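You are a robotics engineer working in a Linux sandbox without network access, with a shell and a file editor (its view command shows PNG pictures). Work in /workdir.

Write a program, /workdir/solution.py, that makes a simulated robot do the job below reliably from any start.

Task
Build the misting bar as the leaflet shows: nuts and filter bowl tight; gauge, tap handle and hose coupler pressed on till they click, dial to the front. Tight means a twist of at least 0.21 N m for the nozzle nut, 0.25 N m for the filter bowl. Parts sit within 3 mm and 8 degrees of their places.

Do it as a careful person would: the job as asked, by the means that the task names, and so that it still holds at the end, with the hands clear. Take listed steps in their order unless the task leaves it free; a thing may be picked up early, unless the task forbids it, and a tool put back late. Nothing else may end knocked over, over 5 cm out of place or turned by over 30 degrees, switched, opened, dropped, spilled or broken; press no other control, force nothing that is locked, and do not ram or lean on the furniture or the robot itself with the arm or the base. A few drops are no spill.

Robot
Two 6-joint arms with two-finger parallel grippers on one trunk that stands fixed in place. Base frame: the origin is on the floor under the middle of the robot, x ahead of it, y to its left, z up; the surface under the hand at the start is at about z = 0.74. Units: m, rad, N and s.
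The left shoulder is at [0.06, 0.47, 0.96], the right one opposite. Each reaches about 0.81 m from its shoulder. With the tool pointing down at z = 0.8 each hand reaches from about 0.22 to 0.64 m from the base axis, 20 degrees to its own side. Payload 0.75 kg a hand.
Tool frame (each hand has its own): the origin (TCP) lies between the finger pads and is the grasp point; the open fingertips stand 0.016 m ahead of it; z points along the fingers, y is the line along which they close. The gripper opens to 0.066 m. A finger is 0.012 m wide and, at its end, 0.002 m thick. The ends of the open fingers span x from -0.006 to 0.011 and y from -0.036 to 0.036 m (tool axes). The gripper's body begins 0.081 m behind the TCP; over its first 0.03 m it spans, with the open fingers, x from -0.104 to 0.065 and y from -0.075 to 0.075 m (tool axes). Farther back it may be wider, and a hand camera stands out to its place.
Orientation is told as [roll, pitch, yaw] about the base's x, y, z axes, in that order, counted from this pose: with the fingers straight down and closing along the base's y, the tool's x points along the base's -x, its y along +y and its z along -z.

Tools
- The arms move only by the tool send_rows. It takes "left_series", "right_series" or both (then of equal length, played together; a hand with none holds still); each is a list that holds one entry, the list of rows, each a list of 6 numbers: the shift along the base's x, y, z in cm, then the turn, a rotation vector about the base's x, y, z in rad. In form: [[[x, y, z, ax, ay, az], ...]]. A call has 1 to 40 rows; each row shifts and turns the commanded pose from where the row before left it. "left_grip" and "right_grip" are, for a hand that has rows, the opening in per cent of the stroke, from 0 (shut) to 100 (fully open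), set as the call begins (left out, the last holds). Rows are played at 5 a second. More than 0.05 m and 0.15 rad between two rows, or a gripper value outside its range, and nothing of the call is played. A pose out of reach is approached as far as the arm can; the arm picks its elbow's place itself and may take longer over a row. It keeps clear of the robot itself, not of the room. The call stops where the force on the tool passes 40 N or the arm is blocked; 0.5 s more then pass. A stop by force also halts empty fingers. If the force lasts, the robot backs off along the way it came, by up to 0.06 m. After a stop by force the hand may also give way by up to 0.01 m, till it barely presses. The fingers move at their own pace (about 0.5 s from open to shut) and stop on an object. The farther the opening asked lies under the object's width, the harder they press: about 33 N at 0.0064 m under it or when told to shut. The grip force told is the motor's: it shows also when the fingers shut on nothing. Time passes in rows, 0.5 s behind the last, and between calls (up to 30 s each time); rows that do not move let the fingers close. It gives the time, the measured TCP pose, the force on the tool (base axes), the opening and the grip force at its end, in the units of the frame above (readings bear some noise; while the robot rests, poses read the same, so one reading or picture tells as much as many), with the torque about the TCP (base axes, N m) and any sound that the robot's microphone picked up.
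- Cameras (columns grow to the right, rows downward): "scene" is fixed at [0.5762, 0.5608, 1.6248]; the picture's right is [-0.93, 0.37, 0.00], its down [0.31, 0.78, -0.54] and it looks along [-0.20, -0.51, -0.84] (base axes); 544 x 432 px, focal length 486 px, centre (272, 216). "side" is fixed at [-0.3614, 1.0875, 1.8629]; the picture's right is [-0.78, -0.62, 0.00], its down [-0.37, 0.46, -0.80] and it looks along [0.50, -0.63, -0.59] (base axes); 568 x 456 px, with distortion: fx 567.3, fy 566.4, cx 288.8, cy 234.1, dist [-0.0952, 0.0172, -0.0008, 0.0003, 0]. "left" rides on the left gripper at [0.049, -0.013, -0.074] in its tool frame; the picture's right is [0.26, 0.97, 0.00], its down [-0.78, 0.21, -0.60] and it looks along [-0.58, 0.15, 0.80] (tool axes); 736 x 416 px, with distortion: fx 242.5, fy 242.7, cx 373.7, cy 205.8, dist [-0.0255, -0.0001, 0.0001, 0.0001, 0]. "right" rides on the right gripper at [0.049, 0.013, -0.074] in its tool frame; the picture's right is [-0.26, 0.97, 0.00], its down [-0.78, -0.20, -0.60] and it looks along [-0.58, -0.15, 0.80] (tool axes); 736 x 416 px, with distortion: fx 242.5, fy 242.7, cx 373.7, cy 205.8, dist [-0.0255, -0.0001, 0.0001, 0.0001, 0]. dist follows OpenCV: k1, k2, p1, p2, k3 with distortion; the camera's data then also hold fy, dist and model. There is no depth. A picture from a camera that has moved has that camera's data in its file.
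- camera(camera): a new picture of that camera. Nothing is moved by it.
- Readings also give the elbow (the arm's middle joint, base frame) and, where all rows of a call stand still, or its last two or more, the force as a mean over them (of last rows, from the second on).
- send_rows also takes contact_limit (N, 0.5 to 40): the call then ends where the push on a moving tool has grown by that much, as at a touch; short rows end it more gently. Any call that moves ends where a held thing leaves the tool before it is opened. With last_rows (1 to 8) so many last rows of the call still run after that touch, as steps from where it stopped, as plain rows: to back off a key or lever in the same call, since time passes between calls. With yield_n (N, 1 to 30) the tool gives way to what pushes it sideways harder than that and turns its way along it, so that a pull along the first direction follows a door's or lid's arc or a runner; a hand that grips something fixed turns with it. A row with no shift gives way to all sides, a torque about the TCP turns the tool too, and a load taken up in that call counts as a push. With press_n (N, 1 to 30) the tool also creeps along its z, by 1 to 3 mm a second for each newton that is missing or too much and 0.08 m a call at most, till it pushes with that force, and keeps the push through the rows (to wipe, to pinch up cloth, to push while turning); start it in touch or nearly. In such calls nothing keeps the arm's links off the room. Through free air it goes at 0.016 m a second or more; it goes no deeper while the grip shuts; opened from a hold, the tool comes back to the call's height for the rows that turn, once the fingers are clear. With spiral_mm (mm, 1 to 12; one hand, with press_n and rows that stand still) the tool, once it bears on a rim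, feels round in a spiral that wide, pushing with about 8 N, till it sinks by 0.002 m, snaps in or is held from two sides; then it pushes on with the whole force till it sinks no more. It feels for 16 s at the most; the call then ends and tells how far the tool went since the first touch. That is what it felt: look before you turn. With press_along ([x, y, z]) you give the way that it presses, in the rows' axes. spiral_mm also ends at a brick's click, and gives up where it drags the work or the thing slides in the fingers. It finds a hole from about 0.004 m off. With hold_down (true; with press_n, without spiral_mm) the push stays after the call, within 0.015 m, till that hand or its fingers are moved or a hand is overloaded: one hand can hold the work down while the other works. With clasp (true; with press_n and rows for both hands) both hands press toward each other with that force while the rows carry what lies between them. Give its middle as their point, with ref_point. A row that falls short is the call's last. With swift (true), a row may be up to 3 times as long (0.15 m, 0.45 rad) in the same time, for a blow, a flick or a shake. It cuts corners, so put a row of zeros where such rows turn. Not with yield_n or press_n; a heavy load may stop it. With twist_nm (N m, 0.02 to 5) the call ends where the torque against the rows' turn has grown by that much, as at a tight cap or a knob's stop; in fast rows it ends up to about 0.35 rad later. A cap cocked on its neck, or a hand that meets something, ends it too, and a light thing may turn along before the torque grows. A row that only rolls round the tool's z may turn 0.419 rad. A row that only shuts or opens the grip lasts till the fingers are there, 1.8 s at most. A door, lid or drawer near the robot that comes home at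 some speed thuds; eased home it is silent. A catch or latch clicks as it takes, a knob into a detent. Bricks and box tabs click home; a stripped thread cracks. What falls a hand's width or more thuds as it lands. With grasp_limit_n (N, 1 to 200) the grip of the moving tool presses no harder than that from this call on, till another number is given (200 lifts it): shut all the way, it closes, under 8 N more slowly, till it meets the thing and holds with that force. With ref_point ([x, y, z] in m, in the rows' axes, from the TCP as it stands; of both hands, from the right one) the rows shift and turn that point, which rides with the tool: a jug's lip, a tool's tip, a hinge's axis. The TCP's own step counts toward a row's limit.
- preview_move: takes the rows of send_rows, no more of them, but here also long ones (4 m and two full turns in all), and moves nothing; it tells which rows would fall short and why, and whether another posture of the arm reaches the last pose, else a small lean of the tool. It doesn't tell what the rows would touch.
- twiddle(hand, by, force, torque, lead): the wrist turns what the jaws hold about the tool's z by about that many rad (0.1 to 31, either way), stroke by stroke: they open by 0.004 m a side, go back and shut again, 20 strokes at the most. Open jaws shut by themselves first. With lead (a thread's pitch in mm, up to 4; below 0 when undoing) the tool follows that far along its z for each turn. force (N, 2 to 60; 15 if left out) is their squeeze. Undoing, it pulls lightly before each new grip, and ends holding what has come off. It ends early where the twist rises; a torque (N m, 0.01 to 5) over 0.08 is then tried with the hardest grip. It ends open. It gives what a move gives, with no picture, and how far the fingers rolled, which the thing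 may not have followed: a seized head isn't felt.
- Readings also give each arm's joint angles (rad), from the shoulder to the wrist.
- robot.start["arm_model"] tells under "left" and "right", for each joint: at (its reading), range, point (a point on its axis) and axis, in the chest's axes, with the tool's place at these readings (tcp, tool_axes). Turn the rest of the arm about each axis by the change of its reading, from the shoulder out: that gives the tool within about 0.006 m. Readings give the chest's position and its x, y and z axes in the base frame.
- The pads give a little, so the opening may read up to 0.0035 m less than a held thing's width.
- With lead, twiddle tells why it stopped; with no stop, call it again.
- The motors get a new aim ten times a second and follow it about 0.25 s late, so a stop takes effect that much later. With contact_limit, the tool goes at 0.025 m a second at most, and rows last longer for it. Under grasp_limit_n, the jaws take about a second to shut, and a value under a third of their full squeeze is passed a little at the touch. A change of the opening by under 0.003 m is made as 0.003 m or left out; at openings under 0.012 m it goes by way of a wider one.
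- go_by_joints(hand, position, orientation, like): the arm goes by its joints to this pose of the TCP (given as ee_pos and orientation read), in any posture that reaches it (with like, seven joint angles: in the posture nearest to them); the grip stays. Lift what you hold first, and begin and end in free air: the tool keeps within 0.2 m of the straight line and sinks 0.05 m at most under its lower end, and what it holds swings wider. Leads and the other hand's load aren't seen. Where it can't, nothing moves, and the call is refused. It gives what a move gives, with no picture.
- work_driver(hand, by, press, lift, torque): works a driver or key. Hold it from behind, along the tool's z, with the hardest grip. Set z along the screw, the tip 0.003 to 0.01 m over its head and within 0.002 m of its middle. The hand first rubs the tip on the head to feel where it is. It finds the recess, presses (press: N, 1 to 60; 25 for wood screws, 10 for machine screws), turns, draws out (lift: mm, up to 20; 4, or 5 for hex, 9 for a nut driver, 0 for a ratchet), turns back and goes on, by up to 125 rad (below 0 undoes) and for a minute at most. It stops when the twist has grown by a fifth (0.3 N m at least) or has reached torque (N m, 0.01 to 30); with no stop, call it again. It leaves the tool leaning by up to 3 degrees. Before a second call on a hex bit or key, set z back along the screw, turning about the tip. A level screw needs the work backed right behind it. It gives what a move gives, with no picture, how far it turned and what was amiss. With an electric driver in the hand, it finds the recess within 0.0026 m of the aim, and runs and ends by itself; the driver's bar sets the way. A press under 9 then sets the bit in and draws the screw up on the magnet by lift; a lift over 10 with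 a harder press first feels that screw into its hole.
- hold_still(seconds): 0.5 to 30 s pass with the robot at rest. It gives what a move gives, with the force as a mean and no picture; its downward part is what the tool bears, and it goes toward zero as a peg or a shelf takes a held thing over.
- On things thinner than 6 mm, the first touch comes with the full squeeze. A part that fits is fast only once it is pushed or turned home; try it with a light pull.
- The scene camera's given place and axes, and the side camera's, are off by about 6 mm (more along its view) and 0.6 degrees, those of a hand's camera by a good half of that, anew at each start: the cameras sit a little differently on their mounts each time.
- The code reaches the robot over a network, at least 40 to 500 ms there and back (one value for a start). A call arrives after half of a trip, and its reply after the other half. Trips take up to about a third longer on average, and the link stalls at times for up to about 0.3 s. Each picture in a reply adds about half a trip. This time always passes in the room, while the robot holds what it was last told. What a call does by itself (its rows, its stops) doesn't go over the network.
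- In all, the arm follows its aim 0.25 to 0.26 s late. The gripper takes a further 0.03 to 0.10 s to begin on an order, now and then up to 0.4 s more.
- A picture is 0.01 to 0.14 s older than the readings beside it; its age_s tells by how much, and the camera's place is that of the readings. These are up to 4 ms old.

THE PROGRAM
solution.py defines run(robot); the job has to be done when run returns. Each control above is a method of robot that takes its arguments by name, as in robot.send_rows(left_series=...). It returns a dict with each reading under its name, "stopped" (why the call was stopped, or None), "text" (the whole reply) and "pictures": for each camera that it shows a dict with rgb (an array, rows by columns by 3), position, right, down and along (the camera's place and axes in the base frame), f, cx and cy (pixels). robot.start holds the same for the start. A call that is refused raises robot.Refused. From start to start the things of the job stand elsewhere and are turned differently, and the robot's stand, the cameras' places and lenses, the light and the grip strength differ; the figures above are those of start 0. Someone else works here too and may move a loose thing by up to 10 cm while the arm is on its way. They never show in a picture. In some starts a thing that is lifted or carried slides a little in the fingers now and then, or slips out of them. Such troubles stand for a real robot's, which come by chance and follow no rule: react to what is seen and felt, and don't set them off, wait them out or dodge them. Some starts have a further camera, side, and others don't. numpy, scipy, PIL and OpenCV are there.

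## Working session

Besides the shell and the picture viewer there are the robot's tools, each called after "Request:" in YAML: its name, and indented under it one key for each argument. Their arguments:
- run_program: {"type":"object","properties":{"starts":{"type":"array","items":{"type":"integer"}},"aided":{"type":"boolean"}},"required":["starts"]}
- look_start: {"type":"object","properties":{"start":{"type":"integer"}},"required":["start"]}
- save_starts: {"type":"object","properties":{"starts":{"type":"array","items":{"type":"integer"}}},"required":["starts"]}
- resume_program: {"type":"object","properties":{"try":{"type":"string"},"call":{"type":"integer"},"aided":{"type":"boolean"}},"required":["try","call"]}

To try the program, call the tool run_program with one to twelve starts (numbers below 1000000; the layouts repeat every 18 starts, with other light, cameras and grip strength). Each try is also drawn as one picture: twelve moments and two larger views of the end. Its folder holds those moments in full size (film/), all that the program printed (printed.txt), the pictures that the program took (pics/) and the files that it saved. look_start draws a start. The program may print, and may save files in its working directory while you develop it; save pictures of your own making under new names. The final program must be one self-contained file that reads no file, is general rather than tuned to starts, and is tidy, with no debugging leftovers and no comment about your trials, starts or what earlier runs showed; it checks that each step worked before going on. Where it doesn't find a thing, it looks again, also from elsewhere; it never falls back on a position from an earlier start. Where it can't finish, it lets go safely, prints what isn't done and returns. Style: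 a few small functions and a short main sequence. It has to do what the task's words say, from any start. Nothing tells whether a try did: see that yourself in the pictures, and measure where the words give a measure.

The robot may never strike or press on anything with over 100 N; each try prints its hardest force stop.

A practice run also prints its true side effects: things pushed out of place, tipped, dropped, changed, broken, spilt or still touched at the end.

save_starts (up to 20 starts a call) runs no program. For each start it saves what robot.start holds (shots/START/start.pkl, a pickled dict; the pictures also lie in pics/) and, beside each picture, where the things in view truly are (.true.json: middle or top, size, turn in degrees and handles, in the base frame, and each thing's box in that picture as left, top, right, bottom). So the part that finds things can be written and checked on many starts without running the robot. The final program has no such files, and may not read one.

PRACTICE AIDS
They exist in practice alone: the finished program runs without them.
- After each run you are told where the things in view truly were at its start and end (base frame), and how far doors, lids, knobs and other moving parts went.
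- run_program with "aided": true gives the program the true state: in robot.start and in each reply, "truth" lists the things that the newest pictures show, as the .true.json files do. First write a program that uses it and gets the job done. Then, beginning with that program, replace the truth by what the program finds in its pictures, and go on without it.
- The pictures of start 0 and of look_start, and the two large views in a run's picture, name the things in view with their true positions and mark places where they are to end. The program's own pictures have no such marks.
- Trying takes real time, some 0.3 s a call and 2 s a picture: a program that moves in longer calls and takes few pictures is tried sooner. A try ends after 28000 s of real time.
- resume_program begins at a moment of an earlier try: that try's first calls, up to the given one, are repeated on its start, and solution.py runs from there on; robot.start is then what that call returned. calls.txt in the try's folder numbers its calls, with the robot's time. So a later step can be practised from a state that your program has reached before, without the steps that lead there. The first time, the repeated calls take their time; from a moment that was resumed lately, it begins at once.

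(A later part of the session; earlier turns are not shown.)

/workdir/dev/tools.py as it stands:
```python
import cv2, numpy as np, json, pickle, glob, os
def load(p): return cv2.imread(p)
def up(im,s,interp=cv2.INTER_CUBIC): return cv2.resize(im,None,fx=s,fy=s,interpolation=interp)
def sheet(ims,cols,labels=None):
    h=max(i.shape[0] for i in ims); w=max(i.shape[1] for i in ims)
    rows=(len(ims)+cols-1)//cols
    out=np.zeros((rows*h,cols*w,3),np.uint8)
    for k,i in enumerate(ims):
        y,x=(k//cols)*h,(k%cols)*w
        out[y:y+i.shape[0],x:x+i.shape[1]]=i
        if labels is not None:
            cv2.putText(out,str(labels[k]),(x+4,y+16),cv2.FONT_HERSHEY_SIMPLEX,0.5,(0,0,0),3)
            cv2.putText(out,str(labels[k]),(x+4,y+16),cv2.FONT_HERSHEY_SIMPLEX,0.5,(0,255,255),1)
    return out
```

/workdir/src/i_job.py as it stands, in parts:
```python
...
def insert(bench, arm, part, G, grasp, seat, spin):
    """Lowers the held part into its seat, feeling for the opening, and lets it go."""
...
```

Request:
run_program:
  starts: [4]

```text
start 4: the program ran to its end; ended at 12232 s after 3344 calls; force stops 2, the hardest at 42 N; side effects: none; picture: runs/021_start4/film.png
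truly, at the start (base frame, m): misting manifold middle [0.445, -0.03, 0.78], turned -90.0 degrees; tip strainer middle [0.31, 0.409, 0.762], turned 147.0 degrees; misting nozzle middle [0.269, 0.406, 0.76], turned 122.0 degrees; tip strainer middle [0.296, 0.283, 0.762], turned -10.0 degrees; misting nozzle middle [0.276, 0.359, 0.76], turned 93.0 degrees; tip strainer middle [0.296, 0.33, 0.762], turned -10.0 degrees; misting nozzle middle [0.535, 0.313, 0.76], turned -36.0 degrees; tip strainer middle [0.329, 0.223, 0.762], turned 79.0 degrees; misting nozzle middle [0.536, 0.203, 0.76], turned -18.0 degrees; sealing ring middle [0.415, -0.33, 0.759], turned -90.0 degrees; filter screen middle [0.454, -0.396, 0.775], turned -80.0 degrees; nozzle nut middle [0.273, 0.212, 0.761], turned 58.0 degrees; nozzle nut middle [0.38, 0.372, 0.761], turned -90.0 degrees; nozzle nut middle [0.44, 0.372, 0.761], turned -90.0 degrees; nozzle nut middle [0.5, 0.372, 0.761], turned -90.0 degrees; filter bowl middle [0.318, -0.261, 0.776], turned -177.0 degrees
truly, at the end (base frame, m): misting manifold middle [0.434, -0.022, 0.78], turned -88.0 degrees; tip strainer middle [0.392, 0.227, 0.756], turned -76.0 degrees; misting nozzle middle [0.428, 0.191, 0.823], turned 108.0 degrees; tip strainer middle [0.428, 0.19, 0.803], turned 8.0 degrees; misting nozzle middle [0.43, 0.131, 0.814], turned 78.0 degrees; tip strainer middle [0.487, 0.224, 0.756], turned -120.0 degrees; misting nozzle middle [0.613, 0.187, 0.751], turned -39.0 degrees; tip strainer middle [0.465, 0.118, 0.764], turned 27.0 degrees; misting nozzle middle [0.376, 0.108, 0.757], turned 170.0 degrees; sealing ring middle [0.434, -0.056, 0.804], turned -21.0 degrees; filter screen middle [0.435, -0.057, 0.821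], turned -48.0 degrees; nozzle nut middle [0.429, 0.132, 0.811], turned 61.0 degrees; nozzle nut middle [0.428, 0.19, 0.811], turned -118.0 degrees; nozzle nut middle [0.431, 0.074, 0.811], turned -118.0 degrees; nozzle nut middle [0.433, 0.016, 0.811], turned -118.0 degrees; filter bowl middle [0.318, -0.261, 0.776], turned -177.0 degrees
manded pose is now the measured one
the orange nozzle is not where it was seen
the orange nozzle does not show in the hand
the orange nozzle is not where it was seen
the orange nozzle is not where it was seen
the orange nozzle is not where it was seen
the orange nozzle is not where it was seen
the orange nozzle is not where it was seen
FAILED 4 orange nozzle
the blue nozzle does not show in the hand
the left arm was stopped: stopped in row 1 (left hand): the force on the tool passed its limit at 40 N (the readings are from after the stop); the commanded pose is now the measured one
the blue nozzle is not where it was seen
the blue nozzle is not where it was seen
the blue nozzle is not where it was seen
the blue nozzle is not where it was seen
the blue nozzle is not where it was seen
the blue nozzle is not where it was seen
FAILED 5 blue nozzle
the orange nozzle is not where it was seen
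the orange nozzle is not where it was seen
the orange nozzle is not where it was seen
the orange nozzle is not where it was seen
the orange nozzle is not where it was seen
the orange nozzle is not where it was seen
the orange nozzle is not where it was seen
the orange nozzle is not where it was seen
FAILED 6 orange nozzle
the blue nozzle is not where it was seen
the blue nozzle is not where it was seen
the blue nozzle is not where it was seen
the blue nozzle is not where it was seen
the blue nozzle is not where it was seen
the blue nozzle is not where it was seen
the blue nozzle is not where it was seen
the blue nozzle is not where it was seen
FAILED 7 blue nozzle
the filter bowl is not where it was seen
the filter bowl is not where it was seen
the filter bowl is not where it was seen
the filter bowl is not where it was seen
the filter bowl is not where it was seen
the filter bowl is not where it was seen
the filter bowl is not where it was seen
the filter bowl is not where it was seen
FAILED 14 filter bowl
the tap handle did not stay as it was set down
the tap handle is not where it was seen
the tap handle did not stay as it was set down
the tap handle is not where it was seen
the tap handle is not where it was seen
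the tap handle is not where it was seen
the tap handle is not where it was seen
FAILED 16 tap handle
no hose coupler is to be seen
no hose coupler is to be seen
no hose coupler is to be seen
no hose coupler is to be seen
no hose coupler is to be seen
no hose coupler is to be seen
no hose coupler is to be seen
no hose coupler is to be seen
FAILED 17 hose coupler
```

```bash
cd /workdir; head -90 runs/021_start4/notes.txt | cut -c1-200; tail -1 runs/021_start4/notes.txt
```

```text
11 survey right [np.float64(0.9), np.float64(0.74), np.float64(0.63), np.float64(0.62), np.float64(0.79)] [-0.  -0.4 -0.2 -1.7 -0.7 -3.6]
22 survey left [np.float64(0.86), np.float64(0.79), np.float64(0.83), np.float64(0.79), np.float64(0.8)] [ 0.1 -0.1 -0.3 -1.   0.2 -0.9]
22 found filter bowl 329 0.92 [-126.9 -230.0 1.4] tilt 3 dir -96 yaw 0
22 found gauge 588 0.84 [-29.9 -386.5 3.8] tilt 2 dir 102 yaw -0
22 found filter screen 413 0.7 [9.5 -366.8 0.2] tilt 1 dir 117 yaw -0
22 found nozzle nut 624 0.87 [55.5 402.3 0.1] tilt 0 dir 177 yaw -0
22 found nozzle nut 507 0.85 [-4.3 402.1 0.4] tilt 2 dir 170 yaw -0
22 found nozzle nut 469 0.8 [-172.6 242.6 0.0] tilt 0 dir 0 yaw -0
22 found nozzle nut 296 0.73 [-64.4 402.4 0.0] tilt 0 dir 0 yaw -0
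22 found sealing ring 433 0.6 [-29.9 -300.0 9.5] tilt 1 dir -142 yaw 1
22 found tap handle 451 0.7 [-109.9 -313.1 7.9] tilt 95 dir -83 yaw -83
22 found tip strainer 167 0.71 [-148.1 312.5 0.0] tilt 0 dir 0 yaw -0
22 found tip strainer 158 0.67 [-149.1 360.4 0.1] tilt 1 dir -93 yaw 0
22 found tip strainer 142 0.68 [-116.6 253.2 0.1] tilt 1 dir -26 yaw 0
22 found tip strainer 114 0.68 [-134.9 439.9 0.1] tilt 2 dir -103 yaw 0
22 found orange nozzle 210 0.68 [89.9 343.0 0.0] tilt 0 dir 0 yaw -0
22 found blue nozzle 196 0.74 [90.7 233.1 0.0] tilt 0 dir 0 yaw -0
22 found blue nozzle 142 0.62 [-169.0 388.9 0.0] tilt 0 dir 0 yaw -0
22 bands ['orange nozzle', 'blue nozzle', 'orange nozzle', 'blue nozzle'] cpu 35
22 == STEP 0 tip strainer real 62 cpu 35
22 tip strainer direct left cost 0.0 lean 0 w [18.9] [-148.1 312.5 0.0] tilt 0 dir 0 yaw -45 -> [0.0 211.8 40.5] tilt 0 dir 0 yaw -30
35 SETBACK the tip strainer does not show in the hand
44 found tip strainer 88 0.83 [2.2 238.5 3.6] tilt 51 dir 81 yaw -99
44 tip strainer direct left cost 0.0 lean 0 w [18.9] [-149.1 360.4 0.1] tilt 1 dir -93 yaw -30 -> [-0.1 212.1 40.5] tilt 0 dir 75 yaw -30
60 SETBACK the tip strainer does not show in the hand
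69 found tip strainer 222 0.64 [4.5 275.0 0.0] tilt 0 dir 0 yaw -0
69 tip strainer direct left cost 0.0 lean 0 w [18.9] [-134.9 439.9 0.1] tilt 2 dir -103 yaw -15 -> [-0.2 211.7 40.5] tilt 0 dir 73 yaw -30
83 SETBACK the tip strainer does not show in the hand
88 found tip strainer 211 0.85 [56.3 249.5 5.9] tilt 80 dir 160 yaw -20
88 found tip strainer 167 0.86 [-40.6 250.1 5.5] tilt 79 dir 156 yaw -24
88 tip strainer direct left cost 0.0 lean 0 w [18.9] [-116.6 253.2 0.1] tilt 1 dir -26 yaw -75 -> [-0.3 211.9 40.5] tilt 0 dir 74 yaw -30
102 SETBACK the tip strainer does not show in the hand
132 found tip strainer 233 0.7 [113.1 390.3 3.5] tilt 50 dir -140 yaw 40
132 found tip strainer 76 0.59 [47.2 313.5 3.5] tilt 50 dir -80 yaw 100
132 tip strainer direct left cost 1.0 lean 24 w [18.9] [113.1 390.3 3.5] tilt 50 dir -140 yaw -140 -> [0.8 212.6 40.5] tilt 0 dir 63 yaw -30
135 SETBACK the tip strainer is not where it was seen
164 found tip strainer 234 0.7 [109.7 387.6 3.6] tilt 51 dir -140 yaw 40
164 tip strainer direct left cost 1.0 lean 24 w [18.9] [109.7 387.6 3.6] tilt 51 dir -140 yaw 40 -> [1.0 212.6 40.5] tilt 0 dir 54 yaw -0
167 SETBACK the tip strainer is not where it was seen
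192 found tip strainer 122 0.59 [-108.8 -382.1 28.8] tilt 176 dir -172 yaw 0
192 tip strainer direct left cost 2.7 lean 42 w [18.9] [2.2 238.5 3.6] tilt 51 dir 81 yaw -99 -> [0.1 211.5 40.5] tilt 0 dir 54 yaw -105
195 SETBACK the tip strainer is not where it was seen
207 found tip strainer 79 0.66 [-5.1 259.8 3.5] tilt 50 dir 0 yaw 180
207 tip strainer direct left cost 2.9 lean 0 w [18.9] [4.5 275.0 0.0] tilt 0 dir 0 yaw -30 -> [-0.4 212.0 40.5] tilt 0 dir 54 yaw -30
209 SETBACK the tip strainer is not where it was seen
221 found tip strainer 199 0.77 [-14.1 276.9 7.0] tilt 50 dir 0 yaw 180
221 FAILED 0
221 == STEP 1 tip strainer real 417 cpu 155
221 SETBACK the tip strainer cannot be reached
225 found tip strainer 144 0.68 [12.3 264.8 9.4] tilt 90 dir -19 yaw 161
225 SETBACK the tip strainer cannot be reached
229 found tip strainer 195 0.86 [-40.2 250.2 6.1] tilt 81 dir 157 yaw -23
229 found tip strainer 68 0.57 [78.2 179.8 3.5] tilt 50 dir 180 yaw -0
229 tip strainer direct left cost 1.0 lean 34 w [18.9] [78.2 179.8 3.5] tilt 50 dir 180 yaw -0 -> [-0.2 153.8 40.5] tilt 0 dir 52 yaw -120
231 SETBACK the tip strainer is not where it was seen
260 found tip strainer 244 0.71 [109.7 388.8 3.6] tilt 51 dir -142 yaw 38
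260 tip strainer direct left cost 1.7 lean 24 w [18.9] [109.7 388.8 3.6] tilt 51 dir -142 yaw 38 -> [1.2 155.2 40.5] tilt 0 dir 42 yaw -120
263 SETBACK the tip strainer is not where it was seen
292 found tip strainer 227 0.67 [109.1 387.1 3.7] tilt 52 dir -143 yaw 37
292 tip strainer direct left cost 1.5 lean 24 w [18.9] [109.1 387.1 3.7] tilt 52 dir -143 yaw 37 -> [0.6 155.0 40.5] tilt 0 dir 37 yaw -120
295 SETBACK the tip strainer is not where it was seen
324 found tip strainer 237 0.69 [110.5 390.1 3.6] tilt 51 dir -140 yaw 40
324 tip strainer direct left cost 1.3 lean 24 w [18.9] [110.5 390.1 3.6] tilt 51 dir -140 yaw -140 -> [0.2 154.5 40.5] tilt 0 dir 34 yaw -45
327 SETBACK the tip strainer is not where it was seen
356 found tip strainer 228 0.69 [110.6 385.7 3.3] tilt 48 dir -140 yaw 40
356 tip strainer direct left cost 1.0 lean 24 w [18.9] [110.6 385.7 3.3] tilt 48 dir -140 yaw -140 -> [0.1 154.8 40.5] tilt 0 dir 30 yaw -45
359 SETBACK the tip strainer is not where it was seen
388 found tip strainer 228 0.7 [110.6 387.3 3.5] tilt 50 dir -140 yaw 40
388 tip strainer direct left cost 1.0 lean 24 w [18.9] [110.6 387.3 3.5] tilt 50 dir -140 yaw -140 -> [0.3 154.6 40.5] tilt 0 dir 27 yaw -45
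391 SETBACK the tip strainer is not where it was seen
420 found tip strainer 242 0.71 [110.6 390.1 3.6] tilt 51 dir -139 yaw 41
420 FAILED 1
420 == STEP 2 tip strainer real 787 cpu 271
420 tip strainer direct left cost 1.2 lean 24 w [18.9] [110.6 390.1 3.6] tilt 51 dir -139 yaw -139 -> [0.5 96.6 40.5] tilt 0 dir 25 yaw -45
423 SETBACK the tip strainer is not where it was seen
452 found tip strainer 218 0.71 [94.0 392.6 3.5] tilt 50 dir -80 yaw 100
452 tip strainer direct left cost 3.3 lean 64 w [18.9] [94.0 392.6 3.5] tilt 50 dir -80 yaw 100 -> [0.2 96.9 40.5] tilt 0 dir 22 yaw -165
455 SETBACK the tip strainer is not where it was seen
484 found tip strainer 234 0.71 [108.5 385.9 3.6] tilt 50 dir -140 yaw 40
484 tip strainer direct left cost 1.2 lean 24 w [18.9] [108.5 385.9 3.6] tilt 50 dir -140 yaw 40 -> [0.4 96.5 40.5] tilt 0 dir 20 yaw 60
487 SETBACK the tip strainer is not where it was seen
516 found tip strainer 235 0.68 [91.7 391.0 3.5] tilt 50 dir -80 yaw 100
516 tip strainer direct left cost 3.3 lean 57 w [18.9] [91.7 391.0 3.5] tilt 50 dir -80 yaw -70 -> [0.3 96.4 40.5] tilt 0 dir 20 yaw 30
519 SETBACK the tip strainer is not where it was seen
548 found tip strainer 237 0.7 [109.8 388.9 3.6] tilt 50 dir -141 yaw 39
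548 tip strainer direct left cost 1.3 lean 24 w [18.9] [109.8 388.9 3.6] tilt 50 dir -141 yaw -141 -> [0.4 96.4 40.5] tilt 0 dir 18 yaw -45
551 SETBACK the tip strainer is not where it was seen
580 found tip strainer 235 0.7 [108.2 387.1 3.6] tilt 51 dir -140 yaw 40
580 tip strainer direct left cost 1.3 lean 24 w [18.9] [108.2 387.1 3.6] tilt 51 dir -140 yaw 40 -> [0.0 96.5 40.5] tilt 0 dir 17 yaw 60
583 SETBACK the tip strainer is not where it was seen
3344 END False real 4928 cpu 778
```

```bash
cd /workdir && sed -n '/== STEP 0/,/does not show/p' runs/021_start4/trace.txt | cut -c1-170; cat > tmp/v.py <<'E'
import sys,glob; sys.path.insert(0,'/workdir/dev')
from tools import *
d=glob.glob('/workdir/runs/'+sys.argv[1]+'*')[0]; names=[int(n) for n in sys.argv[2].split(',')]; cols=int(sys.argv[3]) if len(sys.argv)>3 else 4; w=int(sys.argv[4]) if len(sys.argv)>4 else 300
fs=sorted(glob.glob(d+'/v*.jpg')); num=[int(f[-8:-4]) for f in fs]
k=[max(i for i,m in enumerate(num) if m<=n) for n in names]
cv2.imwrite('/workdir/tmp/a.png',sheet([cv2.resize(load(fs[i]),(w,w),interpolation=cv2.INTER_AREA) for i in k],cols,[num[i] for i in k]))
E
grep -n "SETBACK.*\(bowl\|nozzle\|handle\)" runs/021_start4/notes.txt | awk '{print $1,$4,$5,$6,$7,$8,$9}' | head -70 | tr '\n' ';' | cut -c1-2500
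```

```text
22 ## == STEP 0 tip strainer real 62 cpu 35
22 ## tip strainer direct left cost 0.0 lean 0 w [18.9] [-148.1 312.5 0.0] tilt 0 dir 0 yaw -45 -> [0.0 211.8 40.5] tilt 0 dir 0 yaw -30
23 l 28  e [1.5 -0.7 0.6] [1 2 -5] z 68.9 w 34.1 F [0.5 -0.3 0.5] T [0.02 0.10 0.04] 
24    look bar 0.68 173 [-0.3 -0.2] [-0.1] cam 0.75
24    fit tip strainer share 0.76 gain 0.61 good 0.78 [-1.0 0.5 0.1] [-3 -9 0]
25 l 3  e [0.9 -0.3 0.1] [-1 1 1] z 44.4 w 34.1 F [0.7 0.5 1.5] T [0.04 0.08 0.06] 
26    look bar 0.68 186 [-0.1 -0.2] [-0.2] cam 0.74
26    fit tip strainer share 0.66 gain 0.63 good 0.82 [-0.1 0.1 0.1] [1 2 0]
27 l 1  e [0.9 -1.0 0.3] [-2 1 1] z 32.2 w 34.1 F [-0.4 -1.0 1.3] T [0.01 0.07 0.03] 
28 l 1  e [-1.2 -1.0 1.4] [-1 -1 3] z 31.1 w 34.1 F [-1.4 0.5 0.8] T [-0.01 -0.07 0.00] 
29 l 1  e [-0.9 -0.1 1.3] [0 -3 -3] z 31.2 w 34.1 F [0.2 -0.3 -1.6] T [0.07 0.02 -0.03] 
30 l 2  e [0.8 0.1 0.5] [1 5 3] z 24.1 w 34.1 F [-0.5 -0.2 1.6] T [0.04 0.03 0.01] 
31 l 2  e [0.9 -0.0 0.6] [1 4 3] z 24.0 w 17.8 F [0.2 -0.5 2.0] T [-0.06 -0.06 -0.04] 
32 l 4  e [0.9 2.0 -0.1] [3 -1 0] z 59.0 w 17.8 F [0.3 0.0 -1.9] T [-0.03 -0.09 -0.02] 
33 l 17  e [0.4 0.0 -1.5] [3 -0 -1] z 96.8 w 17.8 F [0.3 -0.7 0.9] T [0.07 0.05 -0.03] 
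34 l 1  e [0.3 -0.6 -1.2] [2 3 -1] z 93.5 w 17.8 F [0.7 0.4 1.0] T [0.01 0.07 0.03] 
35    look bar 0.70 371 [-0.2 -0.0] [-0.6] cam 0.78
35    fit tip strainer share 0.53 gain 0.32 good 0.41 [1.4 -0.9 -1.6] [-16 -42 1]
35    fit tip strainer share 0.48 gain 0.30 good 0.41 [0.0 -0.5 -0.7] [-1 -2 -0]
35 ## SETBACK the tip strainer does not show in the hand
130:954 orange nozzle is not where it;133:972 orange nozzle does not show in;136:1005 orange nozzle is not where it;139:1037 orange nozzle is not where it;142:1069 orange nozzle is not where it;145:1102 orange nozzle is not where it;149:1134 orange nozzle is not where it;154:1176 blue nozzle does not show in;166:1243 blue nozzle is not where it;169:1249 blue nozzle is not where it;172:1267 blue nozzle is not where it;175:1285 blue nozzle is not where it;178:1303 blue nozzle is not where it;181:1321 blue nozzle is not where it;186:1339 orange nozzle is not where it;189:1371 orange nozzle is not where it;192:1403 orange nozzle is not where it;195:1435 orange nozzle is not where it;198:1467 orange nozzle is not where it;201:1499 orange nozzle is not where it;204:1531 orange nozzle is not where it;207:1563 orange nozzle is not where it;212:1595 blue nozzle is not where it;215:1614 blue nozzle is not where it;218:1632 blue nozzle is not where it;221:1650 blue nozzle is not where it;224:1668 blue nozzle is not where it;227:1686 blue nozzle is not where it;230:1704 blue nozzle is not where it;233:1722 blue nozzle is not where it;304:2182 filter bowl is not where it;307:2192 filter bowl is not where it;310:2202 filter bowl is not where it;313:2212 filter bowl is not where it;316:2222 filter bowl is not where it;319:2232 filter bowl is not where it;322:2242 filter bowl is not where it;325:2252 filter bowl is not where it;336:2316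 tap handle did not stay as;341:2346 tap handle is not where it;345:2375 tap handle did not stay as;348:2388 tap handle is not where it;351:2408 tap handle is not where it;354:2428 tap handle is not where it;357:2448 tap handle is not where it;
```

```bash
cd /workdir && python tmp/v.py 021 24,35,60,135,954,972,1176,1243,2182,2316,2346,2375 && grep -E "^(954|972|1176|1243|2182|2316|2346|2375) +fit" runs/021_start4/trace.txt; grep -n "" runs/021_start4/notes.txt | sed -n '236,302p;326,345p;358,364p' | cut -c1-170
```

```text
954    fit orange nozzle share 0.03 gain -0.94 good 0.04 [-0.2 -0.0 -0.0] [-0 0 -0]
972    fit orange nozzle share 0.48 gain 0.37 good 0.46 [0.1 -0.2 -0.2] [-0 5 -1]
972    fit orange nozzle share 0.48 gain 0.38 good 0.46 [0.1 -0.2 -0.0] [-1 2 0]
1176    fit blue nozzle share 0.33 gain 0.33 good 0.44 [0.0 -1.2 -0.6] [17 20 0]
1176    fit blue nozzle share 0.33 gain 0.33 good 0.43 [-0.2 -1.2 0.5] [2 3 0]
1243    fit blue nozzle share 0.05 gain -0.17 good 0.28 [0.2 0.6 -0.0] [0 -0 -0]
2182    fit filter bowl share 0.49 gain 0.04 good 0.92 [0.6 -0.2 0.1] [-10 4 0]
2316    fit tap handle share 0.09 gain -0.92 good 0.02 [-0.8 -1.4 0.0] [13 -3 -6]
2346    fit tap handle share 0.91 gain 0.46 good 0.47 [0.1 0.6 0.0] [6 -5 -9]
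2375    fit tap handle share 0.00 gain -0.98 good 0.00 [0.0 0.0 0.0] [0 0 0]
236:1738 == STEP 8 nozzle nut real 2370 cpu 565
237:1738 nozzle nut direct left cost 0.0 lean 0 w [31.0] [-64.4 402.4 0.0] tilt 0 dir 0 yaw -15 -> [-1.4 211.6 55.5] tilt 0 dir 37 yaw -30
238:1752    in hand [-0.1 0.2 -1.0 -0.6 1.4 -0.0]
239:1768    sunk, left [0.5]
240:1771    seated True [0.1 -0.2 0.5 -4.5 -5.5 0.0]
241:1771 screw left lean 0 yaws 1.36 -3.46
242:1782    turned 4.81 False False
243:1791    turned 9.62 False False
244:1800    turned 14.43 False False
245:1808    turned 19.04 True False
246:1817    turned 19.20 True True
247:1820    screwed True [50.5]
248:1820 == STEP 9 nozzle nut real 2509 cpu 592
249:1820 nozzle nut direct left cost 0.0 lean 0 w [31.0] [-172.6 242.6 0.0] tilt 0 dir 0 yaw -45 -> [-1.1 154.1 55.5] tilt 0 dir 37 yaw -45
250:1834    in hand [-0.1 0.2 -0.7 -0.4 3.3 0.0]
251:1849    sunk, left [8.1]
252:1853    in hand [0.0 -0.0 0.0 0.8 2.7 -0.0]
253:1868    sunk, left [0.8]
254:1871    seated True [0.4 0.1 1.0 4.7 -6.9 0.0]
255:1871 screw left lean 0 yaws 1.26 -3.56
256:1880    turned 4.81 False False
257:1890    turned 9.62 False False
258:1900    turned 14.44 False False
259:1908    turned 18.71 True False
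260:1922    turned 19.27 True True
261:1925    screwed True [51.3]
262:1925 == STEP 10 nozzle nut real 2659 cpu 613
263:1925 nozzle nut direct left cost 0.1 lean 0 w [31.0] [-4.3 402.1 0.4] tilt 2 dir 170 yaw -15 -> [-1.5 95.8 55.5] tilt 0 dir 38 yaw -45
264:1939    in hand [-0.1 -0.2 -1.6 -5.3 3.9 -0.0]
265:1955    sunk, left [0.9]
266:1958    seated True [0.2 -0.1 0.8 -3.3 -0.6 0.0]
267:1958 screw left lean 0 yaws 1.15 -3.67
268:1967    turned 4.82 False False
269:1977    turned 9.63 False False
270:1986    turned 14.44 False False
271:1994    turned 18.76 True False
272:2008    turned 19.24 True True
273:2011    screwed True [51.4]
274:2011 == STEP 11 nozzle nut real 2793 cpu 627
275:2011 nozzle nut direct left cost 0.2 lean 12 w [31.0] [55.5 402.3 0.1] tilt 0 dir 177 yaw -15 -> [-2.4 38.0 55.5] tilt 0 dir 36 yaw -45
276:2025    in hand [-1.4 -0.3 -1.3 6.2 -2.2 -1.3]
277:2041    sunk, left [0.7]
278:2044    seated True [0.2 0.0 0.9 -2.4 -2.5 -0.0]
279:2044 screw left lean 12 yaws 0.31 -2.09
280:2052    turned 2.41 False False
281:2059    turned 4.83 False False
282:2069    turned 7.24 False False
283:2077    turned 9.64 False False
284:2086    turned 12.05 False False
285:2094    turned 14.47 False False
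286:2101    turned 16.87 False False
287:2109    turned 18.62 True False
288:2123    turned 19.18 True True
289:2126    screwed True [50.8]
290:2126 == STEP 12 sealing ring real 2924 cpu 638
291:2126 sealing ring direct right cost 0.3 lean 0 w [4.0] [-29.9 -300.0 9.5] tilt 1 dir -142 yaw 1 -> [-9.9 -27.1 61.0] tilt 0 dir 33 yaw 77
292:2141    in hand [1.3 0.2 -1.2 8.6 -0.7 -1.7]
293:2144    sunk, left [3.5]
294:2148    in hand [0.0 0.1 -0.4 13.2 -1.6 0.4]
295:2151    sunk, left [-0.3]
296:2154    seated True [-0.7 0.4 2.2 -14.1 -0.3 0.0]
297:2154 == STEP 13 filter screen real 2958 cpu 646
298:2154 filter screen direct right cost 0.1 lean 12 w [25.0] [9.5 -366.8 0.2] tilt 1 dir 117 yaw 15 -> [-9.1 -27.1 46.8] tilt 0 dir 32 yaw 47
299:2167    in hand [-1.7 -0.1 -0.1 10.6 -3.5 -2.3]
300:2177    sunk, left [-0.6]
301:2180    seated True [-0.5 -1.1 0.1 -26.0 11.8 0.0]
302:2180 == STEP 14 filter bowl real 2980 cpu 651
326:2260 found filter bowl 295 0.93 [-126.3 -231.7 1.3] tilt 3 dir 127 yaw 0
327:2260 FAILED 14
328:2260 == STEP 15 gauge real 3110 cpu 709
329:2260 gauge direct right cost 0.1 lean 0 w [41.4] [-29.9 -386.5 3.8] tilt 2 dir 102 yaw -0 -> [-8.5 -96.4 44.0] tilt 0 dir 25 yaw 2
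330:2274    in hand [-1.4 0.1 0.2 0.3 -16.9 1.6]
331:2280    sunk, left [0.4]
332:2283    seated True [-0.3 0.0 -0.6 5.8 0.7 28.3]
333:2293 == STEP 16 tap handle real 3135 cpu 711
334:2293 tap handle detour right cost 8.4 lean 57 w [43.3] [-109.9 -313.1 7.9] tilt 95 dir -83 yaw -83 -> [-160.0 0.0 0.0] tilt 0 dir 0 yaw -20
335:2307    in hand [-0.6 0.5 1.4 2.3 -1.4 -0.7]
336:2316 SETBACK the tap handle did not stay as it was set down
337:2320 found tap handle 590 0.74 [-148.1 -2.8 7.5] tilt 93 dir -22 yaw -22
338:2320 tap handle detour left cost 34.2 lean 103 w [43.3] [-148.1 -2.8 7.5] tilt 93 dir -22 yaw -22 -> [-165.8 160.1 8.8] tilt 100 dir -60 yaw -60
339:2332    in hand [-0.6 -0.4 3.2 -9.5 -110.6 -7.8]
340:2339 tap handle detour right cost 9.2 lean 64 w [43.3] [-167.1 162.3 8.1] tilt 96 dir -60 yaw 120 -> [-160.0 0.0 0.0] tilt 0 dir 0 yaw 180
341:2346 SETBACK the tap handle is not where it was seen
342:2351 found tap handle 446 0.57 [-167.6 162.3 8.0] tilt 95 dir -60 yaw -60
343:2351 tap handle detour right cost 9.2 lean 64 w [43.3] [-167.6 162.3 8.0] tilt 95 dir -60 yaw 120 -> [-160.0 0.0 0.0] tilt 0 dir 0 yaw 180
344:2366    in hand [0.6 -0.7 -0.5 2.1 87.6 -0.2]
345:2375 SETBACK the tap handle did not stay as it was set down
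358:2455 found tap handle 451 0.7 [-161.4 2.3 0.1] tilt 1 dir 112 yaw -1
359:2455 FAILED 16
360:2455 == STEP 17 hose coupler real 3336 cpu 743
361:2546 SETBACK no hose coupler is to be seen
362:2651 SETBACK no hose coupler is to be seen
363:2757 SETBACK no hose coupler is to be seen
364:2868 SETBACK no hose coupler is to be seen
```

View /workdir/tmp/a.png

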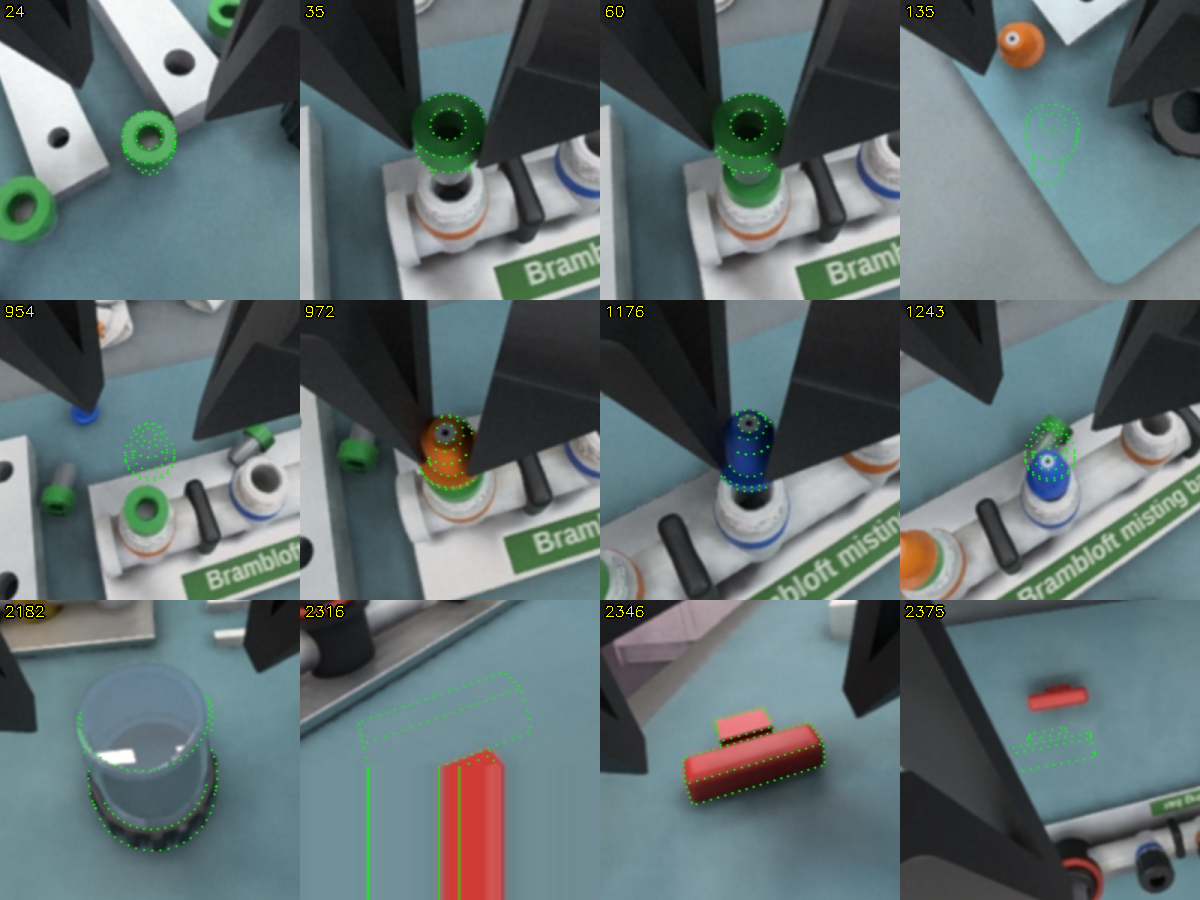

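```bash
cd /workdir && t(){ awk -v a=$1 -v b=$2 '$1>=a && $1<=b' runs/021_start4/trace.txt | cut -c1-150; }; t 2305 2316; echo; t 2366 2375; echo; t 2141 2154; echo; t 2102 2124; echo; t 2284 2293
```

```text
2305 r 47  e [0.3 2.5 -118.7] [-8 13 4] z 158.5 w 42.9 F [-0.4 -0.7 0.0] T [-0.03 0.06 -0.03] 
2306 r 47  e [-1.0 0.8 -7.7] [-11 16 -1] z 47.4 w 42.9 F [-0.7 -4.5 1.7] T [-0.06 0.03 -0.09] right hand out of reach, approached as far as the arm ca
2307    look bar 0.70 313 [-13.2 6.9] [21.8] cam 0.73
2307    fit tap handle share 0.66 gain 0.52 good 0.54 [1.9 -0.2 0.1] [-22 -61 -6]
2307    fit tap handle share 0.58 gain 0.49 good 0.51 [1.6 -0.0 -0.2] [-2 -1 -2]
2307 ##    in hand [-0.6 0.5 1.4 2.3 -1.4 -0.7]
2308 r 3  e [-2.3 0.5 -22.3] [-10 17 1] z 47.3 w 42.9 F [-0.7 -3.3 1.1] T [-0.06 0.03 -0.07] right hand out of reach, approached as far as the arm can
2309 r 3  e [-2.4 0.3 -22.3] [-11 17 0] z 47.3 w 42.9 F [-1.0 -3.3 1.3] T [-0.01 0.01 -0.11] right hand out of reach, approached as far as the arm can
2310 r 3  e [-2.4 0.2 -22.2] [-11 17 0] z 47.2 w 42.9 F [-1.3 -3.5 0.1] T [-0.08 -0.04 -0.09] right hand out of reach, approached as far as the arm ca
2311 r 3  e [-2.4 -0.0 -22.2] [-11 17 0] z 47.2 w 42.9 F [0.0 -2.6 0.9] T [-0.05 -0.01 -0.06] right hand out of reach, approached as far as the arm ca
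2312 r 3  e [-2.4 -0.2 -22.1] [-12 18 -0] z 47.1 w 42.9 F [-1.4 -2.8 1.1] T [-0.01 0.02 -0.06] right hand out of reach, approached as far as the arm c
2313 r 5  e [-2.4 -0.3 -24.5] [-12 18 -0] z 47.1 w 42.9 F [-0.7 -2.1 0.5] T [-0.04 0.04 -0.07] right hand out of reach, approached as far as the arm c
2314 r 2  e [-2.4 -0.9 -25.0] [-13 18 2] z 47.7 w 57.9 F [-0.5 -3.8 1.4] T [0.04 0.04 0.05] 
2315 r 5  e [-2.4 -2.4 -24.8] [-10 24 2] z 102.4 w 57.9 F [1.2 4.8 -2.6] T [0.04 0.07 0.03] 
2316    look bar 0.62 345 [-12.4 7.3] [24.8] cam 0.60
2316    fit tap handle share 0.09 gain -0.92 good 0.02 [-0.8 -1.4 0.0] [13 -3 -6]
2316 ## SETBACK the tap handle did not stay as it was set down

2366    look bar 0.58 338 [-9.9 6.9] [23.4] cam 0.55
2366    fit tap handle share 0.59 gain 0.68 good 0.69 [-0.1 0.7 0.7] [-1 -88 1]
2366 ##    in hand [0.6 -0.7 -0.5 2.1 87.6 -0.2]
2367 r 3  e [1.8 -3.0 -112.0] [-14 73 5] z 134.5 w 42.9 F [0.2 0.7 0.6] T [-0.04 -0.07 0.00] right hand out of reach, approached as far as the arm can
2368 r 4  e [1.8 -2.8 -111.8] [-14 72 5] z 134.3 w 42.9 F [0.0 0.5 1.2] T [-0.04 -0.05 -0.03] right hand out of reach, approached as far as the arm ca
2369 r 4  e [1.8 -2.7 -111.5] [-13 72 6] z 134.0 w 42.9 F [-0.1 0.2 0.3] T [0.00 -0.07 -0.01] right hand out of reach, approached as far as the arm ca
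2370 r 4  e [1.8 -2.6 -111.0] [-13 72 4] z 133.5 w 42.9 F [0.2 0.5 0.5] T [-0.01 -0.04 -0.02] right hand out of reach, approached as far as the arm ca
2371 r 4  e [1.8 -2.5 -110.8] [-12 72 5] z 133.3 w 42.9 F [0.0 0.6 1.6] T [-0.05 -0.06 -0.01] right hand out of reach, approached as far as the arm ca
2372 r 6  e [1.8 -2.2 -112.9] [-12 71 5] z 133.1 w 42.9 F [-0.6 0.5 0.6] T [0.02 -0.05 0.00] right hand out of reach, approached as far as the arm can
2373 r 2  e [1.9 -2.0 -112.7] [-10 72 6] z 132.9 w 57.9 F [0.0 0.1 1.0] T [0.05 0.07 0.03] heard: thud
2374 r 7  e [-1.4 -39.9 -71.8] [8 67 8] z 234.7 w 57.9 F [0.1 0.1 -2.5] T [0.04 0.04 0.08] 
2375    look bar 0.69 211 [-10.6 6.5] [27.7] cam 0.65
2375    fit tap handle share 0.00 gain -0.98 good 0.00 [0.0 0.0 0.0] [0 0 0]
2375 ## SETBACK the tap handle did not stay as it was set down

2141    look bar 0.69 126 [-9.8 7.7] [32.1] cam 0.81
2141    fit sealing ring share 0.85 gain 0.73 good 0.73 [-0.4 -1.2 1.5] [17 -32 -0]
2141    fit sealing ring share 0.64 gain 0.72 good 0.73 [-0.5 -1.3 1.2] [-1 -9 2]
2141 ##    in hand [1.3 0.2 -1.2 8.6 -0.7 -1.7]
2142 r 1  e [-0.2 -0.4 -0.1] [-5 2 1] z 65.5 w 5.1 F [-3.7 -3.8 1.0] T [0.00 -0.06 0.04] 
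2143 r 3  e [-0.9 0.1 -1.9] [-9 -0 -1] z 65.5 w 5.1 F [-3.4 -3.2 1.8] T [0.04 0.00 -0.02] 
2144 r 3  e [-1.2 -0.1 -3.7] [-11 1 3] z 65.4 w 5.1 F [0.7 0.5 11.5] T [-0.17 0.11 -0.01] 
2144 ##    sunk, left [3.5]
2145 r 1  e [-1.8 -0.8 -4.7] [-9 1 4] z 70.1 w 5.1 F [-1.3 -2.9 -0.7] T [0.07 -0.05 0.01] 
2146 r 1  e [-1.7 -0.5 -2.5] [-6 0 3] z 71.0 w 5.1 F [-0.7 -0.9 -1.2] T [0.06 -0.05 -0.01] 
2147 r 1  e [-0.1 1.1 1.6] [-3 -3 -0] z 66.8 w 5.1 F [3.7 4.8 -1.0] T [-0.06 0.02 0.01] 
2148    look bar 0.67 117 [-10.1 7.8] [32.5] cam 0.80
2148    fit sealing ring share 0.88 gain 0.73 good 0.74 [-0.1 0.1 0.3] [-2 -29 -9]
2148    fit sealing ring share 0.79 gain 0.73 good 0.74 [-0.1 0.0 0.4] [-2 -13 -0]
2148 ##    in hand [0.0 0.1 -0.4 13.2 -1.6 0.4]
2149 r 1  e [1.2 2.2 -0.1] [-2 -2 1] z 65.4 w 5.1 F [-2.8 -3.2 0.0] T [0.01 -0.03 0.00] 
2150 r 1  e [0.6 -0.2 0.3] [2 -2 -1] z 65.0 w 5.1 F [-3.5 -4.1 0.4] T [0.07 0.00 0.01] 
2151 r 3  e [1.2 -0.5 2.0] [3 -3 -2] z 61.5 w 5.1 F [-2.2 -1.2 2.0] T [0.10 -0.05 -0.04] 
2151 ##    sunk, left [-0.3]
2152 r 2  e [7.4 -3.9 1.9] [8 -8 -6] z 61.6 w 18.5 F [-3.9 -1.4 5.4] T [-0.07 0.08 -0.09] 
2153 r 4  e [0.0 -0.2 1.8] [2 -4 2] z 89.8 w 19.1 F [0.9 1.1 -2.0] T [0.08 -0.09 0.01] 
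2154    look bar 0.54 150 [-10.2 7.9] [31.9] cam 0.75
2154    fit sealing ring share 0.37 gain 0.73 good 0.79 [-0.7 0.4 2.2] [-14 -0 0]
2154 ##    seated True [-0.7 0.4 2.2 -14.1 -0.3 0.0]
2154 ## == STEP 13 filter screen real 2958 cpu 646
2154 ## filter screen direct right cost 0.1 lean 12 w [25.0] [9.5 -366.8 0.2] tilt 1 dir 117 yaw 15 -> [-9.1 -27.1 46.8] tilt 0 dir 32 yaw 47

2102 l 2  e [-0.4 -0.5 -0.2] [-5 -17 0] z 63.1 w 45.5 F [-2.2 2.7 -0.4] T [-0.02 -0.11 0.02] 
2103 l 23  e [0.5 2.2 -0.5] [-1 -4 5] z 63.4 w 45.5 F [-1.3 2.5 0.3] T [-0.03 0.02 0.00] 
2104    look bar 0.66 459 [-10.9 7.7] [32.2] cam 0.73
2105 l 1  e [1.9 -0.2 0.1] [-1 0 -1] z 62.7 w 45.5 F [4.3 -5.0 -1.1] T [0.04 0.06 0.05] 
2106 l 1  e [0.8 0.1 -1.1] [3 -1 1] z 63.9 w 45.5 F [-3.1 4.3 0.4] T [0.02 -0.03 0.02] 
2107 l 2  e [0.8 -0.0 -1.1] [4 -0 2] z 63.9 w 28.8 F [-3.5 5.1 -0.1] T [-0.19 -0.20 -0.06] 
2108 l 1 p8 e [0.7 -0.0 -1.0] [3 -1 -3] z 63.8 w 28.8 F [0.5 -0.3 11.3] T [-0.13 -0.01 -0.03] 
2109 l 23 p8 e [0.0 -0.3 -0.2] [-8 -11 -658] z 63.0 w 28.6 F [2.1 -1.4 5.4] T [-0.05 0.23 -0.23] stopped in row 17 (left hand): the torque grew by the
2109 ##    turned 18.62 True False
2110 l 2  e [0.2 0.1 -0.1] [0 -2 0] z 63.1 w 46.4 F [-0.8 0.7 0.1] T [-0.02 -0.01 -0.01] 
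2111 l 17  e [0.9 -1.8 3.2] [-1 -6 -21] z 59.6 w 46.4 F [-4.2 5.8 1.2] T [-0.04 -0.02 -0.02] 
2112    look bar 0.65 432 [-10.9 7.9] [32.6] cam 0.73
2113 l 1  e [1.2 -0.9 3.2] [-0 -2 -19] z 59.6 w 46.4 F [-0.9 1.1 -0.6] T [0.06 0.07 0.05] 
2114 l 1  e [0.1 0.2 0.4] [-0 -2 -7] z 62.4 w 46.4 F [-2.0 4.9 -0.5] T [-0.05 -0.07 0.02] 
2115 l 2  e [-0.5 0.1 -0.1] [-1 0 -5] z 62.9 w 28.8 F [-1.1 0.2 5.6] T [0.03 0.20 0.04] 
2116 l 1 p8 e [-0.5 -0.1 -0.2] [-1 0 -5] z 63.0 w 28.8 F [2.8 -3.7 11.8] T [-0.01 0.21 0.03] 
2117 l 3 p8 e [-0.4 -0.1 -0.2] [5 4 -25] z 63.0 w 28.8 F [5.0 -7.0 1.8] T [0.23 -0.03 0.20] 
2118 l 3 p8 e [-0.4 -0.0 -0.1] [5 -1 -38] z 63.0 w 28.8 F [4.4 -6.2 2.7] T [0.14 0.01 0.32] 
2119 l 3 p8 e [-0.5 0.0 -0.1] [5 -4 -38] z 62.9 w 28.8 F [3.7 -5.8 3.4] T [0.14 0.05 0.33] 
2120 l 3 p8 e [-0.5 0.0 -0.0] [7 -5 -46] z 62.8 w 28.8 F [4.7 -6.0 2.9] T [0.07 0.08 0.34] 
2121 l 3 p8 e [0.6 -0.3 -0.1] [5 -3 -42] z 63.0 w 28.8 F [4.1 -5.8 1.2] T [0.10 -0.06 0.31] 
2122 l 3 p8 e [1.0 -0.4 0.0] [2 -6 -20] z 62.8 w 28.4 F [3.6 -5.7 2.3] T [0.19 0.10 0.14] 
2123 l 3 p8 e [0.8 -0.4 0.1] [10 -11 -44] z 62.7 w 28.2 F [4.0 -6.2 2.5] T [0.29 0.08 0.39] 
2123 ##    turned 19.18 True True
2124 l 2  e [1.4 -1.6 0.2] [-0 -13 -9] z 62.6 w 46.2 F [1.1 -1.7 -0.3] T [-0.04 -0.04 -0.01] 

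2284 r 17  e [-1.6 -3.5 -2.9] [-16 -2 -1] z 134.2 w 0.0 F [0.6 0.4 1.3] T [-0.07 0.06 -0.02] 
2285 r 3  e [-1.2 -2.9 -1.5] [-15 -1 -5] z 117.7 w 0.0 F [0.2 0.3 0.8] T [-0.07 0.04 0.02] 
2286 r 1  e [0.9 -1.1 3.1] [-11 -7 0] z 113.1 w 0.0 F [1.6 0.2 0.6] T [-0.02 0.01 0.01] 
2287 r 1  e [0.3 0.2 0.3] [-3 -8 -1] z 116.0 w 0.0 F [1.8 1.1 -1.8] T [0.03 0.02 -0.01] 
2288 r 3  e [-2.5 -0.8 -2.8] [-7 7 1] z 116.7 w 0.0 F [3.1 3.2 -0.9] T [0.04 0.03 -0.04] 
2289 r 3  e [-2.0 -0.2 -2.2] [-7 7 0] z 113.8 w 0.0 F [1.1 0.7 1.2] T [0.01 0.11 0.01] 
2290 r 3  e [-1.3 0.1 -2.4] [-3 2 0] z 111.6 w 0.0 F [-0.1 -0.6 2.8] T [0.01 0.00 0.03] 
2291 r 4 p10 e [-0.4 1.1 0.2] [-3 2 0] z 111.0 w 0.0 F [3.6 3.2 13.5] T [-0.08 -0.05 0.03] 
2292 r 4 p15 e [0.0 2.2 0.9] [-2 2 2] z 110.3 w 0.0 F [3.8 2.8 14.2] T [-0.07 -0.01 0.01] heard: snap
2293 r 4  e [1.6 1.4 1.3] [2 -3 3] z 139.9 w 0.0 F [0.7 0.2 -1.8] T [0.09 -0.07 -0.02] 
2293 ## == STEP 16 tap handle real 3135 cpu 711
2293 ## tap handle detour right cost 8.4 lean 57 w [43.3] [-109.9 -313.1 7.9] tilt 95 dir -83 yaw -83 -> [-160.0 0.0 0.0] tilt 0 dir 0 yaw -20
```

```bash
cd /workdir && python tmp/v.py 021 2129,2141,2148,2154,2167,2180,2274,2283,2307,2332,2366,2126 && grep " fit " runs/021_start4/trace.txt | awk '{for(i=1;i<=NF;i++) if($i=="share"){print $3,$4,$(i+1),$(i+3),$(i+5)}}' | sed 's/ share//' | awk '{k=$1$2; s=$(NF-2); a[k]=a[k]" "s"/"$(NF-1)"/"$NF} END{for(k in a) print k, substr(a[k],1,700)}' | sed 's/0\././g'
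```

```text
sealingring  .94/.87/.87 .96/.88/.88 .85/.73/.73 .64/.72/.73 .88/.73/.74 .79/.73/.74 .37/.73/.79
filterscreen  .71/.41/.70 .67/.37/.68 .57/.48/.67 .58/.49/.67 .71/.69/.71
orangenozzle  .67/.68/.69 .69/.68/.69 .57/.43/.50 .03/-.94/.04 .70/.74/.77 .77/.73/.78 .48/.37/.46 .48/.38/.46 .00/-.89/.08 .01/-.92/.05 .00/-.93/.04 .04/-.90/.06 .04/-.91/.06 .00/-.93/.04 .01/-.93/.04 .01/-.90/.07 .00/-.92/.06 .00/-.93/.04 .01/-.91/.05 .02/-.93/.04 .00/-.95/.02
gauge.80  .80/.26/.57
bluenozzle  .66/.68/.75 .54/.66/.76 .33/.33/.44 .33/.33/.43 .67/.77/.81 .73/.77/.83 .35/.52/.60 .34/.52/.59 .31/.51/.58 .36/.51/.58 .37/.51/.58 .35/.51/.58 .35/.51/.59 .36/.51/.59 .05/-.17/.28 .03/-.94/.04 .03/-.96/.03 .04/-.95/.03 .00/-.95/.03 .03/-.95/.04 .03/-.95/.03 .00/-.89/.04 .01/-.96/.03 .00/-.95/.03 .01/-.95/.03 .03/-.95/.04 .02/-.95/.03 .03/-.96/.03
nozzlenut  .91/.55/.86 .92/.62/.83 .64/.41/.54 .61/.42/.55 .67/.49/.62 .41/.42/.55 .94/.44/.85 .87/.54/.85 .66/.51/.62 .68/.51/.62 .68/.52/.63 .68/.51/.63 .87/.55/.74 .55/.36/.65 .92/.61/.87 .89/.64/.81 .72/.47/.61 .69/.48/.61 .89/.62/.84 .79/.57/.77 .95/.67/.89 .86/.72/.85 .86/.80/.85 .87/.79/.84 .92/.72/.88 .92/.65/.84
gauge.82  .82/.27/.58 .82/.51/.77
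filterbowl  .49/.04/.92 .44/.04/.87 .44/.04/.87 .43/.03/.86 .45/.04/.86 .62/.04/.89 .44/.04/.86 .46/.03/.89
taphandle  .58/.83/.83 .55/.84/.84 .66/.52/.54 .58/.49/.51 .09/-.92/.02 .80/.77/.78 .81/.76/.76 .73/.77/.78 .81/.86/.87 .78/.76/.77 .91/.46/.47 .79/.65/.66 .85/.49/.50 .59/.68/.69 .00/-.98/.00 .80/.52/.58 .00/.00/.00 .00/.00/.00 .00/.00/.00 .00/.00/.00
gauge.77  .77/.57/.85
gauge.78  .78/.60/.85
tipstrainer  .76/.61/.78 .66/.63/.82 .53/.32/.41 .48/.30/.41 .75/.59/.77 .74/.65/.82 .42/.33/.41 .41/.32/.41 .84/.72/.83 .79/.73/.85 .57/.33/.45 .79/.50/.73 .73/.59/.80 .42/.32/.39 .40/.31/.39 .00/-.91/.07 .00/-.97/.01 .02/-.78/.14 .07/-.83/.02 .00/-.96/.02 .00/-.97/.01 .00/-.97/.01 .00/-.90/.08 .00/-.90/.08 .00/-.90/.07 .00/-.90/.08 .00/-.85/.13 .00/-.97/.01 .00/-.73/.24 .00/-.91/.06 .00/-.97/.01 .00/-.91/.07 .00/-.72/.26 .00/-.74/.24 .00/-.73/.25 .00/-.85/.13 .00/-.75/.23 .00/-.90/.08 .00/-.90/.08 .00/-.91/.05 .00/-.74/.23
```

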